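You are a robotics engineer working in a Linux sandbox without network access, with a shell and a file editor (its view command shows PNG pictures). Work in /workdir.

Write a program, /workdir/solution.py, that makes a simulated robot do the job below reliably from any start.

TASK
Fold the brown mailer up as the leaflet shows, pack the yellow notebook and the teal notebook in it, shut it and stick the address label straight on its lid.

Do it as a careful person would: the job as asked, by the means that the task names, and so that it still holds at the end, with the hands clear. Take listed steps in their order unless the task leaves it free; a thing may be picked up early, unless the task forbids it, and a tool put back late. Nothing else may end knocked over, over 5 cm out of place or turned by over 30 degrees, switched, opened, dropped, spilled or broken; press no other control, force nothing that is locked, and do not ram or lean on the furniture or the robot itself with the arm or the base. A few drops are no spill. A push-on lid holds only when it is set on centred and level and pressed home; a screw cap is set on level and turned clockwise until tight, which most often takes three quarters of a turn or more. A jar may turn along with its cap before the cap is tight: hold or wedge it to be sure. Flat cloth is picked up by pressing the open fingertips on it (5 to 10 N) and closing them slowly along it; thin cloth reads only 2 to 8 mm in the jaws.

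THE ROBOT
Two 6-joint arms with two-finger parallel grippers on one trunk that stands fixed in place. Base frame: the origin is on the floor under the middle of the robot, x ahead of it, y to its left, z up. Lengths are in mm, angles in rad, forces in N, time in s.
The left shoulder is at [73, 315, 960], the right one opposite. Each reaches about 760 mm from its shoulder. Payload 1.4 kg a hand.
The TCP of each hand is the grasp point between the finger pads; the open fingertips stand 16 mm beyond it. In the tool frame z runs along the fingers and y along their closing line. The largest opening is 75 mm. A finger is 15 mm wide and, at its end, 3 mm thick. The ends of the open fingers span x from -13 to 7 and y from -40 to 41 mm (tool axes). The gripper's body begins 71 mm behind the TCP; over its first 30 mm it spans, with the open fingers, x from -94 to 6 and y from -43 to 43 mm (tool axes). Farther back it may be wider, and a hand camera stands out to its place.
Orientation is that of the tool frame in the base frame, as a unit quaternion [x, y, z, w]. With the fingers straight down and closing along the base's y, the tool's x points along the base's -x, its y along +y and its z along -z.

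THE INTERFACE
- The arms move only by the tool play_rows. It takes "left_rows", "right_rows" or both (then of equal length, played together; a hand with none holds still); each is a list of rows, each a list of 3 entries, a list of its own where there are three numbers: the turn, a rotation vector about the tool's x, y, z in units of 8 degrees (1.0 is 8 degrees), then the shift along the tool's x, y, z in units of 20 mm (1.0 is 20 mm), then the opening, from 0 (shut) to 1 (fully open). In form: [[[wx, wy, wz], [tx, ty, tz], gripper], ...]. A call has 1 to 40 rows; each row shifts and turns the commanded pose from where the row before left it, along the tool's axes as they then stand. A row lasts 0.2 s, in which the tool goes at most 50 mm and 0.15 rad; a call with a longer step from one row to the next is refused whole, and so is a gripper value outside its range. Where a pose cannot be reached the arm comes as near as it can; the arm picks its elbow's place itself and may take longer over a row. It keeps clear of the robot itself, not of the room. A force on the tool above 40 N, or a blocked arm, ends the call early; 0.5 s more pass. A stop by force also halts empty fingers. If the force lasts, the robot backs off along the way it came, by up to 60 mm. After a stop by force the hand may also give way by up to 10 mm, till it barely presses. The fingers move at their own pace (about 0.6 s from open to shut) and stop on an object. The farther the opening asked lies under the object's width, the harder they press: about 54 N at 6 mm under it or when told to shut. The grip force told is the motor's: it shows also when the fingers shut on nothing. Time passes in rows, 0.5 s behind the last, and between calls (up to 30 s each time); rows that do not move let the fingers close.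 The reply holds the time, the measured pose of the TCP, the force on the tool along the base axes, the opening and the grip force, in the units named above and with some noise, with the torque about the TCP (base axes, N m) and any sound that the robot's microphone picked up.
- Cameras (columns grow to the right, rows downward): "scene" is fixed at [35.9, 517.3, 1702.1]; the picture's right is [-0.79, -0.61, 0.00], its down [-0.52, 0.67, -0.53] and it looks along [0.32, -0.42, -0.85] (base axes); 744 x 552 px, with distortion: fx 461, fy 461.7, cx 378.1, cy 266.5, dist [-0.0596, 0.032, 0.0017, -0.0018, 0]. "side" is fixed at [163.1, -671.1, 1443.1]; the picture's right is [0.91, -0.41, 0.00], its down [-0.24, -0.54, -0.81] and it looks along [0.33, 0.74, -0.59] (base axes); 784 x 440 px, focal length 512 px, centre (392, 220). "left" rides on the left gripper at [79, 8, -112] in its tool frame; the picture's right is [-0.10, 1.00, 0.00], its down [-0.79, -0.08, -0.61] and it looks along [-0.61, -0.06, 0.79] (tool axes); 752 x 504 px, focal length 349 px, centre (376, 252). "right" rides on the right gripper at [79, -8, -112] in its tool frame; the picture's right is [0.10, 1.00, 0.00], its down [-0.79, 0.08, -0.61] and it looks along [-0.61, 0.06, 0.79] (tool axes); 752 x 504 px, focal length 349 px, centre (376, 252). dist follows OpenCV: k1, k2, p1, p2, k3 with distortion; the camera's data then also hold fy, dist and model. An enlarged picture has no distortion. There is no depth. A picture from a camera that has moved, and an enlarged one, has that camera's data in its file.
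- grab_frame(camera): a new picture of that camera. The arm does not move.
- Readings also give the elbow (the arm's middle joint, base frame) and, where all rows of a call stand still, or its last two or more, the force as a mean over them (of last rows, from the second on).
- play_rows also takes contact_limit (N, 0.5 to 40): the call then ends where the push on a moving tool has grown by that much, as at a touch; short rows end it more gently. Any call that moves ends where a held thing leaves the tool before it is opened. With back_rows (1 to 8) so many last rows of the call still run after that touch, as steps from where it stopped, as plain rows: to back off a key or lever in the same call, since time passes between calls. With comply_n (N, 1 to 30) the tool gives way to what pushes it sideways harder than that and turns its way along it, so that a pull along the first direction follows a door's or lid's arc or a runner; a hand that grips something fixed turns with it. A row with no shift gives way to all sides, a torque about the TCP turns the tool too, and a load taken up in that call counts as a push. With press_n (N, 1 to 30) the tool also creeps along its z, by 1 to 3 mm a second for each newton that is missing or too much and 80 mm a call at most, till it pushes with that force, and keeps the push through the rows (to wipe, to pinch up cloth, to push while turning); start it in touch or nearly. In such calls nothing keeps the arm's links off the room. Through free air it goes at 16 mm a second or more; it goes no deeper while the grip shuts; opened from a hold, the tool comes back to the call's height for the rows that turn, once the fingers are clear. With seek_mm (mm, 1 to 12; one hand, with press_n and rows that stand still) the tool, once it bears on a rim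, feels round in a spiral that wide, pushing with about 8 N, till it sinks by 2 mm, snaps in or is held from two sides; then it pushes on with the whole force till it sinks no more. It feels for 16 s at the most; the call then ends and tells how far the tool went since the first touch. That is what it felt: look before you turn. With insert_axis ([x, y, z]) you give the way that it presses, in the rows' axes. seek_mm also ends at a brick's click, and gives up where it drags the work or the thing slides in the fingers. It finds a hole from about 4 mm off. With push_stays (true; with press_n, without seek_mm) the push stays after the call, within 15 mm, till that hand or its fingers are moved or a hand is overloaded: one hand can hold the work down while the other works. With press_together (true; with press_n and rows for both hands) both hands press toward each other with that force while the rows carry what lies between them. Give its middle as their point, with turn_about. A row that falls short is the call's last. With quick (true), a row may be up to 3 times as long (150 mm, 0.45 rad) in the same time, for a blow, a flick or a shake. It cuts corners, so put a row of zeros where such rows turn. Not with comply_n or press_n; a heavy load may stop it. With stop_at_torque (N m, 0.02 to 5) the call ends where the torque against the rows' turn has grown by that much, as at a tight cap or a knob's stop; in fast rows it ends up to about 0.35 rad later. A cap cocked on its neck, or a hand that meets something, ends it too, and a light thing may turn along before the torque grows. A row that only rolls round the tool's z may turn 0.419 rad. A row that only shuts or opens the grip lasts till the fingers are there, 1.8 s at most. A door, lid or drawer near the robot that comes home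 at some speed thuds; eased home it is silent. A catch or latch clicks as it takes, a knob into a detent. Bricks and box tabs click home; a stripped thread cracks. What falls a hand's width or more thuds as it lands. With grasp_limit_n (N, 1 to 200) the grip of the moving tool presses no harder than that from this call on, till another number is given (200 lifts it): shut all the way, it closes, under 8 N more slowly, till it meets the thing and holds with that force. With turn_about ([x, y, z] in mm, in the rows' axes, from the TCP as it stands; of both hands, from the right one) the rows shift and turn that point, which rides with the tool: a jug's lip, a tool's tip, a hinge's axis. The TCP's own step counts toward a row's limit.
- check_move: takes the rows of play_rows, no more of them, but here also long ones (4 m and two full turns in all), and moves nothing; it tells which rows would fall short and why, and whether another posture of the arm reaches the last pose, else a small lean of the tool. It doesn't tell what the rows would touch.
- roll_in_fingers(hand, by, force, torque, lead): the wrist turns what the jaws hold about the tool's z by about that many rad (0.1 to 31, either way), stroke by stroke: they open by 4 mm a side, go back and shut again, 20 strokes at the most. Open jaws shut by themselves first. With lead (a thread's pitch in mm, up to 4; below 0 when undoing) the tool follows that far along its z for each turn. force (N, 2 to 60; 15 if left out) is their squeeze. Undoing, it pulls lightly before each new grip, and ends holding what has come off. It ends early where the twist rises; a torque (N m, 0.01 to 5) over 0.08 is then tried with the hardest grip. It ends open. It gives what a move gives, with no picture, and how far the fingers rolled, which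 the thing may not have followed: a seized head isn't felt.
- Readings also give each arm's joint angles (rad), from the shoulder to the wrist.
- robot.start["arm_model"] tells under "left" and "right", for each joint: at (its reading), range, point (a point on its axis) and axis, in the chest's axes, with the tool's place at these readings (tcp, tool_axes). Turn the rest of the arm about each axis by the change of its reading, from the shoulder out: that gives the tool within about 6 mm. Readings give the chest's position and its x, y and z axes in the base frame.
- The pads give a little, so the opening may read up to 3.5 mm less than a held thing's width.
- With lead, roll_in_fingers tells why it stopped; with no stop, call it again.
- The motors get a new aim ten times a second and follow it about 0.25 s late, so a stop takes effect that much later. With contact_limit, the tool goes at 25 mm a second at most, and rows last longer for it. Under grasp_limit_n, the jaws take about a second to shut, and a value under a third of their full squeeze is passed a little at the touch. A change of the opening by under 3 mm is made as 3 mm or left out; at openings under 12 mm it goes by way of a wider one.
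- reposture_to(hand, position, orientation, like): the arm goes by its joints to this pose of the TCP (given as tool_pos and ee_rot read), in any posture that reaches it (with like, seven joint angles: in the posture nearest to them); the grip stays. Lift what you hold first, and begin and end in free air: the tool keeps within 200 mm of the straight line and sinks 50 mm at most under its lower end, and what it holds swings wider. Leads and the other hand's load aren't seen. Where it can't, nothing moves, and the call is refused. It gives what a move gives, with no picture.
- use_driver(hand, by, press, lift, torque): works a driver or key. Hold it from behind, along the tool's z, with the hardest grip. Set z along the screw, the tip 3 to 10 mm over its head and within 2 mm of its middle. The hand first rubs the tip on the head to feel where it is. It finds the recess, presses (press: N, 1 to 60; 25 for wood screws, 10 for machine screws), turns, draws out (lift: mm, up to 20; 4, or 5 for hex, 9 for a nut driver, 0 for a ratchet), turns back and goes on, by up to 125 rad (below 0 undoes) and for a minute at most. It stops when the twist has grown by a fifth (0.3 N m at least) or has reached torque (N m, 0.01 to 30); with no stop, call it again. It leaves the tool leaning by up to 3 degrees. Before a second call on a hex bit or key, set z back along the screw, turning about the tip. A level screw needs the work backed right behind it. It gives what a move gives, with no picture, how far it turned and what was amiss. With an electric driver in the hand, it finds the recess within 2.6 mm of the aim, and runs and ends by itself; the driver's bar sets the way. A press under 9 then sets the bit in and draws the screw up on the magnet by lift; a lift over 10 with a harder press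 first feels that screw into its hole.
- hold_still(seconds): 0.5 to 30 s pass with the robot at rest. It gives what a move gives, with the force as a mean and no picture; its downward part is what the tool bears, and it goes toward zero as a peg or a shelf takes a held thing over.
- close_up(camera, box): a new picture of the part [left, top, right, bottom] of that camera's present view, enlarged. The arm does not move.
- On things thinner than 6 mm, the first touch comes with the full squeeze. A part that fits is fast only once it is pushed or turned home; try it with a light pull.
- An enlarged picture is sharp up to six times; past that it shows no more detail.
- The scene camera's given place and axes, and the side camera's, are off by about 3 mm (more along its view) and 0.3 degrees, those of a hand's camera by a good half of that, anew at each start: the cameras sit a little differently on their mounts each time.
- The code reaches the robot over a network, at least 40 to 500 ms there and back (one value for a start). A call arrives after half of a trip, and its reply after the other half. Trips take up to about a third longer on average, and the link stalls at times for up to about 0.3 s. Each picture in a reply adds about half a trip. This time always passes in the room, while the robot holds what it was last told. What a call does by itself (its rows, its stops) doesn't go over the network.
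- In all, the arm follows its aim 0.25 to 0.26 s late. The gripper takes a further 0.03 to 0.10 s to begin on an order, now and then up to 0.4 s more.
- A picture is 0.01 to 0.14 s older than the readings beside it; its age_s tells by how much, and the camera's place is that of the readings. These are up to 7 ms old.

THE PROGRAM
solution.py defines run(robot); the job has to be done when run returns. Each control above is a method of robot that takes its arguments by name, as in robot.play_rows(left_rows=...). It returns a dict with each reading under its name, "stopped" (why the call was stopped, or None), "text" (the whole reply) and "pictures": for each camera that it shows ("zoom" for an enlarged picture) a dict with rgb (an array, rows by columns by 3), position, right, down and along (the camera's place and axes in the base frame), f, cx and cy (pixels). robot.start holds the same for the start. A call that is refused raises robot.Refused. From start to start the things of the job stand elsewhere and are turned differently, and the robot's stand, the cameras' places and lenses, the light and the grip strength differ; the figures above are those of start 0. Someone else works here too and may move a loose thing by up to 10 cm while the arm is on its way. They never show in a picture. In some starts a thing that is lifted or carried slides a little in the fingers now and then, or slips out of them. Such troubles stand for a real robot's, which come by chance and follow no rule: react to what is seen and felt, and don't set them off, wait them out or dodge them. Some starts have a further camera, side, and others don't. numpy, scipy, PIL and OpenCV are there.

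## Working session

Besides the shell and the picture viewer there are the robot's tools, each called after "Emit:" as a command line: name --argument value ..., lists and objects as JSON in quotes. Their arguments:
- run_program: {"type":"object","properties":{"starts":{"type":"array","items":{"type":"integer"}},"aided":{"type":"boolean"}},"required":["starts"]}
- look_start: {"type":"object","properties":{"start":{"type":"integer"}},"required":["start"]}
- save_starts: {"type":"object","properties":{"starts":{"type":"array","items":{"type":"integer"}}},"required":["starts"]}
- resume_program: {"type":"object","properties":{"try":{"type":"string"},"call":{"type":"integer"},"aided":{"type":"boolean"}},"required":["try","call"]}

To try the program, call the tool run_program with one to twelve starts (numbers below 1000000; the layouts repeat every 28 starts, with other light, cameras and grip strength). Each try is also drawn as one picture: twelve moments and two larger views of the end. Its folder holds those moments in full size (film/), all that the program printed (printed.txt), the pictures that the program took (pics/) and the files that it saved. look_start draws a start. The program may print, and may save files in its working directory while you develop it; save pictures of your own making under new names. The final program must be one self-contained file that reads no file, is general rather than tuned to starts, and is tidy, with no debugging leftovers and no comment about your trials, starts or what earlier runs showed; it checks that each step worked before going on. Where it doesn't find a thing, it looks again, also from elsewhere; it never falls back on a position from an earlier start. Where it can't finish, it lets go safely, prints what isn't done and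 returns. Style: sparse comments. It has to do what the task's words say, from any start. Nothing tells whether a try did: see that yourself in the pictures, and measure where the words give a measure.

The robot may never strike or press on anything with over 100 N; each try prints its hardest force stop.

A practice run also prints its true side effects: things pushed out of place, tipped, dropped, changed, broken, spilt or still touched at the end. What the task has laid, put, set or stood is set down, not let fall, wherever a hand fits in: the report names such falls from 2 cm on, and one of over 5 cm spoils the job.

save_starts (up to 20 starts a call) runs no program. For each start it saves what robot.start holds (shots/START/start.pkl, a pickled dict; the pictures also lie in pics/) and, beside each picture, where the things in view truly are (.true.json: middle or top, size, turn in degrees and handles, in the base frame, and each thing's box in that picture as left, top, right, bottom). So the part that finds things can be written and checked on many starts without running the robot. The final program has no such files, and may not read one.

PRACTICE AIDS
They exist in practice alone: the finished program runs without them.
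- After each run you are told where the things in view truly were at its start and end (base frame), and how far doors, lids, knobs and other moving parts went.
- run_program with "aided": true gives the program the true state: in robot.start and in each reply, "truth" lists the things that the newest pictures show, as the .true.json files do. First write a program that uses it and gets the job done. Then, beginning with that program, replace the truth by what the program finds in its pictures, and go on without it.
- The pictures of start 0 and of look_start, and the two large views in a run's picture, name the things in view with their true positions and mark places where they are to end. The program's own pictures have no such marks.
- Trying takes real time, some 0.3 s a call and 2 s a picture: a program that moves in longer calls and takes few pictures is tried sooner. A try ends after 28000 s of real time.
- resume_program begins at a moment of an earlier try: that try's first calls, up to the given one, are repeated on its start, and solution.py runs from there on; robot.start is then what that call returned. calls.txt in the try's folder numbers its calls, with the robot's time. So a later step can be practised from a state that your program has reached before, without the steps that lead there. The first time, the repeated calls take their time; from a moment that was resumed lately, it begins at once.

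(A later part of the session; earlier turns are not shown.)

```bash
cd /workdir && ls && wc -l core.py model.py vis.py arm.py solid.py plan.py track.py sight.py bench.py fold.py job.py dev.py
```

```text
arm.py
bench.py
core.py
dev.py
draw.py
dryall.sh
dsum.sh
ed.py
fold.py
job.py
lg.py
mk.py
model.py
n.sh
off.py
old
pics
plan.py
q.py
runs
shots
show.py
sight.py
solid.py
solution.py
st.py
start0
tk.py
track.py
tt.py
ut.py
v
vis.py
   121 core.py
    37 model.py
   163 vis.py
   181 arm.py
    91 solid.py
   176 plan.py
   315 track.py
   211 sight.py
   322 bench.py
   333 fold.py
   369 job.py
   125 dev.py
  2444 total
```

```bash
cd /workdir && cat core.py model.py arm.py
```

```text
import collections
import contextlib
import copy
import re

import numpy as np
import cv2
from scipy.ndimage import grey_erosion
from scipy.spatial import ConvexHull
from scipy.spatial.transform import Rotation as Rot

np.set_printoptions(precision=1, suppress=True, linewidth=200)
HANDS = ('left', 'right')
X, Y, Z = np.eye(3)
TIP = np.array([0, 0, 16.])
TABLE = 760.0
RANDOM = np.random.default_rng(1)


class Stuck(Exception):
    pass


def other(hand):
    return HANDS[hand == 'left']


def unit(v):
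    v = np.asarray(v, float)
    return v / np.linalg.norm(v)


def rot(v):
    return cv2.Rodrigues(np.asarray(v, float))[0]


def rotvec(R):
    return Rot.from_matrix(R).as_rotvec()


def pose(R=None, p=None):
    T = np.eye(4)
    if R is not None:
        T[:3, :3] = R
    if p is not None:
        T[:3, 3] = p
    return T


def inv(T):
    return pose(T[:3, :3].T, -T[:3, :3].T @ T[:3, 3])


def apply(T, P):
    return np.asarray(P, float) @ T[:3, :3].T + T[:3, 3]


def hinge(point, axis, angle):
    R = rot(np.asarray(axis, float) * angle)
    return pose(R, point - R @ point)


def aim(z, x):
    """Tool orientation with the fingers along z and the camera side toward x."""
    z = unit(z)
    x = unit(x - np.dot(x, z) * z)
    return np.column_stack([x, np.cross(z, x), z])


def blend(A, B, s):
    return pose(A[:3, :3] @ rot(s * rotvec(A[:3, :3].T @ B[:3, :3])), A[:3, 3] + s * (B[:3, 3] - A[:3, 3]))


def wrap(a):
    return (a + np.pi) % (2 * np.pi) - np.pi


class Chain:
    """Kinematics of one arm; joint vectors have six entries."""
    REST = np.array([0, 0, np.pi / 2, np.pi / 2, np.pi / 2, 0])
    LO = np.array([-2.583, -1.536, 0.035, -1.536, 0.035, -2.059])
    HI = np.array([3.019, 2.059, 3.054, 1.536, 3.107, 2.059])

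    def __init__(self, hand):
        s = self.s = 1 if hand == 'left' else -1
        self.base = np.array([60., 300 * s, 960])
        self.points = self.base + np.array([[0, 0, 0], [20, 0, 0], [20, 0, 264], [265, 0, 324], [265, 0, 250], [265, 0, 250.]])
        self.axes = np.array([-s * Z, Y, Y, Y, s * X, s * Z])
        self.tool = pose(np.diag([-1., 1, -1]), self.base + [221, 0, 83.7])

    def links(self, q):
        T, out = np.eye(4), []
        for p, a, d in zip(self.points, self.axes, q - self.REST):
            T = T @ hinge(p, a, d)
            out.append(T)
        return out

    def fk(self, q):
        return self.links(q)[-1] @ self.tool

    def ik(self, T):
        x, z = T[:3, 0], T[:3, 2]
        w = T[:3, 3] - 166.3 * z - 44 * x - self.base
        az = np.arctan2(w[1], w[0])
        e, n = np.array([np.cos(az), np.sin(az), 0]), np.array([-np.sin(az), np.cos(az), 0])
        pitch = np.arctan2(-z @ e, -z[2])
        side = np.arcsin(np.clip(z @ n, -1, 1))
        r, h = w @ e + 74 * np.sin(pitch) - 20, w[2] + 74 * np.cos(pitch)
        a, b, d = 264., np.hypot(245, 60), np.hypot(r, h)
        bend = np.arccos(np.clip((d * d - a * a - b * b) / (2 * a * b), -1, 1))
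        q2 = np.arctan2(r, h) - np.arctan2(b * np.sin(bend), a + b * np.cos(bend))
        q3 = bend + np.arctan2(60, 245)
        q = np.array([-self.s * az, q2, q3, wrap(pitch + np.pi - q2 - q3), np.pi / 2 + self.s * side, 0])
        R = self.fk(q)[:3, :3]
        q[5] = -self.s * np.arctan2(x @ R[:, 1], x @ R[:, 0])
        return q, d - (a + b)

    def margin(self, T):
        """Least distance to a joint's end in rad; negative where the pose is out of reach."""
        q, over = self.ik(T)
        return min(np.min(q - self.LO), np.min(self.HI - q), -over / 100)


def _mirror(pts):
    return [(-x, y) for x, y in pts[::-1]]


def _panels():
    """name: (parent, a point of the crease, its axis, outline), in the flat blank's frame; z = 0 is mid card."""
    arc = [(82.5 - 22 + 22 * np.cos(a), 253 + 22 * np.sin(a)) for a in np.linspace(0, np.pi / 2, 5)]
    notch = [(11 * np.cos(a), -110.5 + 11 * np.sin(a)) for a in np.linspace(np.pi, 0, 7)]
    P = {'floor': (None, None, None, [(-98.2, -62.5), (98.2, -62.5), (98.2, 62.5), (-98.2, 62.5)]),
         'front': ('floor', (0, -62.5), -X, [(-95, -110.5)] + notch + [(95, -110.5), (95, -62.5), (-95, -62.5)]),
         'back': ('floor', (0, 62.5), X, [(-95, 62.5), (95, 62.5), (95, 110.5), (-95, 110.5)]),
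         'lid': ('back', (0, 110.5), X, [(-87.3, 110.5), (87.3, 110.5), (87.3, 232), (-87.3, 232)]),
         'tuck': ('lid', (0, 232), X, [(-82.5, 232), (82.5, 232)] + arc + _mirror(arc))}
    ear = [(95, 65.7), (149.5, 65.7), (153.5, 69.7), (153.5, 93), (128.5, 106.5), (95, 109)]
    side = {'fear': ('front', 95, [(x, -y) for x, y in ear[::-1]]),
            'bear': ('back', 95, ear),
            'outer': ('floor', 98.2, [(98.2, -64), (146.2, -64), (146.2, 64), (98.2, 64)]),
            'top': ('outer', 146.2, [(146.2, -60), (153, -60), (153, 60), (146.2, 60)]),
            'inner': ('top', 153, [(153, -59.7), (199.2, -57), (199.2, 57), (153, 59.7)]),
            'wing': ('lid', 87.3, [(87.3, 113), (94, 114.5), (101, 119.5), (110, 131), (119, 146.5), (126.4, 165),
                                   (126.4, 212), (87.3, 225.5)])}
    for s, tag in ((1, 'R'), (-1, 'L')):
        for name, (parent, x, pts) in side.items():
            P[name + tag] = (parent + tag if parent in side else parent, (s * x, 0), -s * Y, pts if s > 0 else _mirror(pts))
    return {k: (a, b and np.array([*b, 0.]), c, np.array([(x, y, 0.) for x, y in d])) for k, (a, b, c, d) in P.items()}


PANELS = _panels()


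def panel_poses(B, angles):
    out = {}
    for name, (parent, point, axis, _) in PANELS.items():
        out[name] = B if parent is None else out[parent] @ hinge(point, axis, np.radians(angles.get(name, 0)))
    return out


class Arm(Chain):
    """An arm with a model of how its true pose differs from its readings."""
    MASS = np.array([0, 1.47, 0.98, 0.47, 0.4, 0.65])
    CENTRES = np.array([[0, 0, 0], [20, 0, 132], [142, 0, 318], [285, 0, 270], [265, 0, 240], [262, 0, 175.]])
    FLEX = np.radians([0, 0.07, 0.08, 0.38, 0.9, 0])
    PLAY = np.radians([0.135, 0.02, 0, 0, 0, 0.035])
    STIFF = np.array([80, 80, 80, 10, 10, 10.])
    DRAG = np.radians([0.17, 0.35, 0.25, 0.15, 0.2, 0.22])
    SIGMA = np.r_[np.radians([1.2, 1, 1, 2.5, 2.5, 2.5, 1.2, 1.2, 0.01]), 6, 6, 4, np.radians([0.15] * 3), 2, 2, 2]

    def __init__(self, hand, reading):
        super().__init__(hand)
        self.hand = hand
        self.errors = np.zeros(18)
        self.way = np.zeros(6)
        self.q = None
        self.update(reading)
        self.cmd, self.grip, self.push, self.lead = self.read.copy(), 1.0, np.zeros(3), np.zeros(6)
        self.goal, self.load, self.tip, self.rests = None, [], TIP, 20
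        s = self.s
        self.mount = pose(aim([-0.6087, -0.0609 * s, 0.7911], [-0.0995 * s, 0.995, 0]), [79.1, 7.9 * s, -112.5])

    def update(self, reading):
        h = self.hand
        q = np.delete(reading[h + '_joint angles'], 2)
        self.read = self.fk(q)
        self.width = reading[h + '_gripper_width']
        if self.q is not None:
            self.way = np.clip(self.way + (q - self.q) / 0.003, -1, 1)
        self.q = q

    def sag(self, q):
        links = np.array(self.links(q))
        R, t = links[:, :3, :3], links[:, :3, 3]
        at = np.einsum('nij,nj->ni', R, self.points) + t
        centres = np.einsum('nij,nj->ni', R, self.base + self.CENTRES) + t
        mass = np.cumsum(self.MASS[::-1])[::-1]
        moment = np.cumsum((centres * self.MASS[:, None])[::-1], 0)[::-1] - mass[:, None] * at
        return self.FLEX * 9.81e-3 * (np.cross(moment, -Z) * np.einsum('nij,nj->ni', R, self.axes)).sum(1)

    def stand(self, errors):
        return nudge(pose(None, self.base), errors[6:12]) @ pose(None, -self.base)

    def loaded(self):
        return self.q + self.sag(self.q) - self.PLAY * self.way

    def true(self, q=None, errors=None):
        """The tool's true pose for loaded joint angles (the present ones if none are given)."""
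        e = self.errors if errors is None else errors
        return self.stand(e) @ self.fk((self.loaded() if q is None else q) + e[:6])

    def bent(self):
        """The tool's true pose while it bears on something."""
        return self.true(self.loaded() - self.FLEX * self.STIFF * (self.ik(self.cmd)[0] - self.q - self.DRAG * self.way))

    def camera(self, q=None, errors=None):
        return nudge(self.true(q, errors) @ self.mount, (self.errors if errors is None else errors)[12:])

    def joints_for(self, T):
        q = self.ik(inv(self.stand(self.errors)) @ T)[0] - self.errors[:6]
        return q - self.sag(q)

    def command(self, q, push, lead):
        """The pose to command so that the joints come to q while the fingertips push with a force."""
        q = q + self.DRAG * lead
        if push.any():
            links = self.links(q)
            tip = apply(links[-1] @ self.tool, self.tip)
            torque = [np.cross(T[:3, :3] @ a, tip - apply(T, p)) @ push / 1000 for T, a, p in zip(links, self.axes, self.points)]
            q = q + (1 / self.STIFF + self.FLEX) * torque
        return self.fk(q)

    def slack(self, T):
        T = inv(self.stand(self.errors)) @ T
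        q, over = self.ik(T)
        q = q - self.errors[:6]
        return min(np.min(q - self.LO), np.min(self.HI - q), q[2] - 0.55, -over / 100 + 0.5)


class Rig:
    """Moves both arms along paths of true poses."""

    def __init__(self, robot):
        self.robot, self.reply, self.clicks = robot, robot.start, 0
        self.arms = {h: Arm(h, robot.start) for h in HANDS}

    def __getitem__(self, hand):
        return self.arms[hand]

    def send(self, aims, **options):
        """aims: per hand, one (commanded pose, opening) for each row."""
        while all(aims.values()):
            aims, rows = self.spaced(aims), {}
            for h, seq in aims.items():
                arm, rows[h + '_rows'] = self[h], []
                for T, g in seq[:40]:
                    D = inv(arm.cmd) @ T
                    rows[h + '_rows'].append([(rotvec(D[:3, :3]) / np.radians(8)).tolist(), (D[:3, 3] / 20).tolist(), float(g)])
                    arm.cmd, arm.grip = T, g
            idle = {h: arm.read for h, arm in self.arms.items() if h not in aims}
            self.take(self.robot.play_rows(**rows, **options))
            stop = self.reply['stopped']
            if not stop:
                aims = {h: seq[40:] for h, seq in aims.items()}
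                continue
            told = {h: (arm.cmd, arm.grip) for h, arm in self.arms.items()}  # a stop sets both hands' commands to where they are
            for h, arm in self.arms.items():
                arm.cmd, arm.rests = idle.get(h, arm.read).copy(), 0 if h in aims else min(arm.rests, 2)
            row = re.search(r'row (\d+)', stop)
            if row and 'left the tool' in stop and not any(arm.load for arm in self.arms.values()):
                rest = {h: seq[min(int(row[1]), len(seq)) - 1:] for h, seq in aims.items()}
                aims = {h: rest.get(h, [told[h]] * max(map(len, rest.values()))) for h in HANDS}
                continue
            for arm in self.arms.values():
                arm.goal, arm.push = None, np.zeros(3)
            raise Stuck(stop)

    def spaced(self, aims):
        """The aims with more rows put in where a step is too long."""
        out, last = {h: [] for h in aims}, {h: self[h].cmd for h in aims}
        for row in zip(*aims.values()):
            steps = [inv(last[h]) @ T for h, (T, _) in zip(aims, row)]
            length = max(max(np.linalg.norm(D[:3, 3]) / 48, np.linalg.norm(rotvec(D[:3, :3])) / 0.145) for D in steps)
            n = 1 if length < 1 else int(1.6 * length) + 1
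            for h, (T, opening) in zip(aims, row):
                out[h] += [(blend(last[h], T, k / n), opening) for k in range(1, n + 1)]
                last[h] = T
        return out

    def take(self, reply):
        self.reply = reply
        self.clicks += str(reply.get('heard')).count('click')
        for arm in self.arms.values():
            arm.update(reply)

    def drive(self, plans, rest=0, **options):
        """plans: per hand, one (joint angles, opening, push) for each row."""
        aims = {}
        for h, plan in plans.items():
            arm, aims[h] = self[h], []
            before = arm.q
            for q, opening, push in plan:
                arm.lead = np.clip(arm.lead + (q - before) / 0.003, -1, 1)
                aims[h].append((arm.command(q, push, arm.lead), opening))
                before, arm.push = q, push
            aims[h] += aims[h][-1:] * rest
        self.send(aims, **options)

    def follow(self, paths, step=12.0, turn=0.1, rest=0, **options):
        """paths: per hand, equally many stations (true pose[, opening[, push]]); the way between them is straight."""
        now = {h: (self[h].true() if self[h].goal is None else self[h].goal, self[h].grip, self[h].push) for h in paths}
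        plans = {h: [] for h in paths}
        for stations in zip(*paths.values()):
            goal = {}
            for h, s in zip(paths, stations):
                s = (s if isinstance(s, tuple) else (s,)) + (None, None)
                goal[h] = tuple(old if new is None else np.asarray(new, float) for old, new in zip(now[h], s))
            n = 1
            for h in paths:
                D = inv(now[h][0]) @ goal[h][0]
                n = max(n, np.linalg.norm(D[:3, 3]) / step, np.linalg.norm(rotvec(D[:3, :3])) / turn,
                        np.linalg.norm((goal[h][2] - now[h][2]) / [1.4, 1.4, 3.5]))
            n = int(np.ceil(n - 1e-3))
            for h in paths:
                (A, ga, fa), (B, gb, fb) = now[h], goal[h]
                plans[h] += [(self[h].joints_for(blend(A, B, s)), ga + (gb - ga) * s, fa + (fb - fa) * s) for s in np.arange(1, n + 1) / n]
            now = goal
        for h in paths:
            self[h].goal = now[h][0]
        self.drive(plans, rest, **options)

    def go(self, hand, *stations, **options):
        self.follow({hand: stations}, **options)

    def jaws(self, hand, opening, **options):
        self.send({hand: [(self[hand].cmd, opening)]}, **options)

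    def wait(self, seconds):
        self.take(self.robot.hold_still(seconds=seconds))
```

```bash
cd /workdir && cat solid.py plan.py
```

```text
class Solid:
    """A convex body: its faces, and points along its edges."""

    def __init__(self, corners, step=9.0):
        corners = np.asarray(corners, float)
        hull = ConvexHull(corners)
        self.corners = corners[hull.vertices]
        self.faces = np.unique(np.round(hull.equations, 4), axis=0)
        points = [self.corners]
        for i, (tri, near) in enumerate(zip(hull.simplices, hull.neighbors)):
            for k, j in enumerate(near):
                if j > i and hull.equations[i, :3] @ hull.equations[j, :3] < 0.999:
                    a, b = corners[np.delete(tri, k)]
                    points.append(np.linspace(a, b, int(np.linalg.norm(b - a) / step) + 2)[1:-1])
        self.points = np.vstack(points)
        self.centre = (corners.min(0) + corners.max(0)) / 2
        self.radius = np.linalg.norm(corners - self.centre, axis=1).max()

    def distance(self, P):
        return (P @ self.faces[:, :3].T + self.faces[:, 3]).max(-1)


def block(xs, ys, zs, step=14.0):
    return Solid([(x, y, z) for x in xs for y in ys for z in zs], step)


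def drum(a, b, r):
    a, b = np.array(a, float), np.array(b, float)
    u = unit(np.cross(b - a, [0.3, 0.5, 0.8]))
    v = np.cross(unit(b - a), u)
    return Solid([p + r * (u * np.cos(t) + v * np.sin(t)) for p in (a, b) for t in np.arange(10) * np.pi / 5], 25)


def _finger(s):
    cuts = [(16, -6, 3.0), (-12, -31, 6.5), (-45, -64, 20.5), (-56, -93, 23.5), (-70, -93, 23.5)]
    return [Solid([(x, s * y, z) for z, x0, t in pair for x in (x0, 6.5) for y in (0, t)], 5 + 3 * i)
            for i, pair in enumerate(zip(cuts, cuts[1:]))]


FINGERS = {s: _finger(s) for s in (1, -1)}
PALM = [block((-94, 6.5), (-43, 43), (-92, -64)), drum((-44, 0, -92), (-44, 0, -200), 31), block((-94, -70), (-15, 15), (-111, -92))]
CAMERA = {s: [block((70, 101), (8 * s - 13, 8 * s + 13), (-139, -106)), block((-16, 72), (8 * s - 6, 8 * s + 6), (-131, -119))] for s in (1, -1)}
WRIST = [drum((280, 0, 250), (358, 0, 250), 36), drum((265, -38, 324), (265, 38, 324), 36), block((265, 345), (-32, 32), (260, 345), 25)]
FOREARM = block((10, 250), (-32, 32), (285, 358), 25)
UPPER_ARM = [block((-15, 55), (-35, 35), (0, 264), 40), drum((20, -64, 264), (20, 64, 264), 58), drum((20, -55, 0), (20, 55, 0), 60)]


def hand_solids(arm, T, opening, q=None, whole=False):
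    """The hand at true pose T, with its wrist and forearm, as (solid, pose) pairs."""
    parts = [(f, T @ pose(None, [0, s * 37.5 * opening, 0])) for s in (1, -1) for f in FINGERS[s]]
    parts += [(p, T) for p in PALM + CAMERA[arm.s]]
    links = arm.links(arm.ik(T)[0] if q is None else q)
    at = pose(None, arm.base)
    parts += [(w, links[3] @ at) for w in WRIST] + [(FOREARM, links[2] @ at)]
    return parts + [(u, links[1] @ at) for u in UPPER_ARM if whole]


def gap(first, second, far=40.0):
    """About the least distance between two sets of (solid, pose); far if it is more than that."""
    if not first or not second:
        return far
    ca, cb = (np.array([T[:3, :3] @ s.centre + T[:3, 3] for s, T in parts]) for parts in (first, second))
    apart = np.linalg.norm(ca[:, None] - cb, axis=2) - np.add.outer([s.radius for s, _ in first], [s.radius for s, _ in second])
    for k in np.argsort(apart, axis=None):
        i, j = divmod(k, len(second))
        if apart[i, j] >= far:
            break
        (a, A), (b, B) = first[i], second[j]
        D = inv(B) @ A
        far = min(far, b.distance(apply(D, a.points)).min(), a.distance(apply(inv(D), b.points)).min())
    return far


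def corners(parts):
    return np.vstack([apply(T, solid.corners) for solid, T in parts])


def lowest(parts):
    return corners(parts)[:, 2].min()


CARD = {k: Solid([p + d * Z for p in v[3] for d in (-1.5, 1.5)], 6) for k, v in PANELS.items()}


def card_solids(B, angles, skip=()):
    return [(CARD[k], T) for k, T in panel_poses(B, angles).items() if k not in skip]


STAND = [(block((-100, 160), (-420, 420), (833, 893), 30), np.eye(4))]


def optimise(score, lo, hi, tries, enough):
    """Random search for the best score within bounds."""
    lo, hi = np.array(lo, float), np.array(hi, float)
    best = (score((lo + hi) / 2), (lo + hi) / 2)
    for k in range(2 * tries):
        if best[0] >= enough:
            break
        if k < tries:
            x = lo + (hi - lo) * RANDOM.random(len(lo))
        else:
            x = np.clip(best[1] + (hi - lo) * RANDOM.normal(size=len(lo)) * 0.15 * (2.1 - k / tries), lo, hi)
        best = max(best, (score(x), x), key=lambda pair: pair[0])
    return best


class Mover(Rig):
    """A rig that knows what stands around it and finds free ways."""

    def __init__(self, robot):
        super().__init__(robot)
        self.things = {'stand': STAND}
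        self.floor, self.rim, self.depth = TABLE + 105, 0.0, 640.0  # bounds that hold until the table has been seen
        self.wall = max(445, corners(self.body('left'))[:, 1].max())

    def body(self, hand, q=None, opening=None):
        arm = self[hand]
        q = arm.q if q is None else q
        q = q + arm.sag(q)
        T = arm.true(q)
        return hand_solids(arm, T, arm.grip if opening is None else opening, q + arm.errors[:6], True) + [(s, T @ P) for s, P in arm.load]

    def around(self, hand):
        return sum(self.things.values(), []), self.body(other(hand))

    def room(self, hand, q, opening, around, far=30.0):
        parts, (things, mate) = self.body(hand, q, opening), around
        moving = parts[:17] + parts[20:]
        points = corners(moving)
        far = min(far, self.depth - points[:, 0].max(), self.wall - corners(parts)[:, 1].max(), points[:, 2].min() - self.floor)
        return min(far, gap(moving, things + mate, max(far, 1)), gap(parts[:13] + mate, parts[17:20], max(far, 1)))

    def way_to(self, hand, T, opening, margin=14.0, narrows=0.0):
        """Joint angles along a free way from here to T, or None; it may be as tight as its ends for a stretch of narrows."""
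        arm, around = self[hand], self.around(hand)
        ends = [arm.q, arm.joints_for(T)]
        near = [min(margin, self.room(hand, q, opening, around) - 1) for q in ends]
        reach = np.array([450, 400, 300, 200, 180, 100])

        def free(a, b):
            n = int(np.abs(b - a) @ reach / 22) + 1
            for k in sorted(range(1, n + 1), key=lambda k: -(k & -k)):
                q = a + (b - a) * k / n
                need = min([margin] + [m + max(0, np.abs(q - e) @ reach - narrows) / 12 for m, e in zip(near, ends)])
                if self.room(hand, q, opening, around, margin) < need:
                    return False
            return True

        if free(*ends):
            return ends
        trees = [[[q]] for q in ends]
        for k in range(700):
            mine, theirs = trees[k % 2], trees[1 - k % 2]
            way = mine[RANDOM.integers(len(mine))]
            lift = pose(None, (RANDOM.normal(size=3) * 0.5 + Z) * RANDOM.uniform(20, 150))
            q = arm.ik(lift @ arm.fk(way[-1]))[0] + RANDOM.normal(size=6) * RANDOM.choice([0, 20, 60]) / reach
            q = np.clip(q + (ends[1 - k % 2] - q) * RANDOM.random(6) * (k % 3 == 2), arm.LO + 0.1, arm.HI - 0.1)
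            if q[2] < 0.45 or abs(arm.fk(q)[1, 3]) > 500 or not free(way[-1], q):
                continue
            mine.append(way + [q])
            for rest in sorted(theirs, key=lambda w: np.abs(w[-1] - q) @ reach)[:3]:
                if free(q, rest[-1]):
                    way = (mine[-1] + rest[::-1])[::-1 if k % 2 else 1]
                    for i in range(len(way) - 2, 0, -1):
                        if free(way[i - 1], way[i + 1]):
                            del way[i]
                    return way

    def travel(self, hand, T, opening=None, rest=1, pace=1.0):
        arm = self[hand]
        opening = arm.grip if opening is None else opening
        widest = max(opening, arm.grip)
        way = self.way_to(hand, T, widest) or self.way_to(hand, T, widest, 12, 250) or self.way_to(hand, T, opening, 5, 250)
        if way is None:
            raise Stuck(f'the {hand} hand finds no free way')
        plan = []
        for a, b in zip(way, way[1:]):
            poses = [arm.fk(a + (b - a) * s) for s in np.linspace(0, 1, 9)]
            steps = [inv(A) @ B for A, B in zip(poses, poses[1:])]
            n = int(8 / pace * max(max(np.linalg.norm(D[:3, 3]) / 34, np.linalg.norm(rotvec(D[:3, :3])) / 0.12) for D in steps)) + 1
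            plan += [(a + (b - a) * min(k / n, 1), opening, np.zeros(3)) for k in range(1, n + 2)]
        arm.goal = T
        self.drive({hand: plan}, 4 if arm.rests < 2 else max(rest - 1, 1))
        arm.rests += 1  # after a stop, the command shows only in where the arm comes to rest in free air
        if arm.rests < 4: print('resync', hand, (arm.fk(arm.q + arm.DRAG * arm.way) - arm.cmd)[:3, 3])  #DEV
        arm.cmd = blend(arm.cmd, arm.fk(arm.q + arm.DRAG * arm.way), 1 / arm.rests)
        if arm.rests < 3:
            self.drive({hand: plan[-1:]}, rest)

    def bodies(self, hand, station=None):
        """The arm as it truly stands at a station (or now), and as it is commanded there."""
        arm = self[hand]
        if station is None:
            return self.body(hand), hand_solids(arm, arm.cmd, arm.grip, whole=True)
        T, opening, push = station
        q = arm.joints_for(T)
        return self.body(hand, q, opening), hand_solids(arm, arm.command(q, push, 0), opening, whole=True)

    def clearance(self, hand, station, mate, card, far=20.0):
        """The least of the room around the hand and its reach to spare (both about in mm)."""
        far = min(far, 100 * self[hand].slack(station[0]))
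        if far < 0:
            return far - 30
        if station[2][2] < -3:
            far = min(far, apply(station[0], TIP)[0] - self.rim - 6)
        real, told = self.bodies(hand, station)
        things = [part for name, parts in self.things.items() if name != 'mailer' for part in parts]
        for first, second in ((real[:17] + real[20:], things + mate[0]), (told[:19], mate[1][:19]), (told[:17], STAND), (told[:13], told[17:20])):
            far = min(far, gap(first, second, max(far, 1)))
        far = min(far, 5 + 2 * gap(real[:17], card, max(far / 2 - 2.5, 1)))
        twist = np.linalg.norm(rotvec(real[8][1][:3, :3].T @ told[8][1][:3, :3]))
        return min(far, lowest(real[8:17]) - TABLE + 5, self.wall - corners(real)[:, 1].max(), 200 * (0.42 - twist))

    def fit(self, hand, make, best, spread):
        """make(*numbers) gives (station, the other arm, card to keep clear of) for moments of a move. Finds numbers near the best that leave room."""
        best, spread, top = np.array(best, float), np.array(spread, float), [-np.inf]

        def score(x):
            cost, room = 3 * np.linalg.norm((x - best) / np.maximum(spread, 1e-9)), 20
            for moment in make(*x):
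                room = min(room, self.clearance(hand, *moment, max(room, 1)))
                if room - cost < top[0]:
                    break
            top[0] = max(top[0], room - cost)
            return room - cost

        for tries in (120, 400):
            top[0] = -np.inf
            mark, x = optimise(score, best - spread, best + spread, tries, 17.5)
            room = min(self.clearance(hand, *moment) for moment in make(*x))
            if not -5 < room <= 5:
                break
        print('fit', hand, x, round(room, 1))  #DEV
        return mark if room > 5 else -np.inf, x

    def choose(self, hand, make, best, spread):
        mark, x = self.fit(hand, make, best, spread)
        if mark == -np.inf:
            raise Stuck(f'there is no room for the {hand} hand')
        return x

    def either(self, make, best, spread, hands=HANDS):
        """Like choose, for a move of one hand alone; make gives (station, card). Parks the other hand and returns the better one too."""
        found = {}
        for h in hands:
            mate = self.bodies(other(h), (self.home(other(h)), 1, 0 * Z))
            found[h] = self.fit(h, lambda *x: [(s, mate, card) for s, card in make(*x)], best, spread)
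            if found[h][0] >= 17.5:
                break
        hand = max(found, key=lambda h: found[h][0])
        if found[hand][0] == -np.inf:
            raise Stuck('there is no room for a hand')
        self.park(other(hand))
        return hand, found[hand][1]

    def home(self, hand):
        return pose(aim([0.3, 0, -1], -X), [290, 370 * self[hand].s, 1010])

    def park(self, hand):
        if np.abs(self[hand].true() - self.home(hand)).max() > 15:
            self.travel(hand, self.home(hand))

    def clear(self):
        for hand in sorted(HANDS, key=lambda h: -self[h].true()[2, 3]):
            self.park(hand)
```

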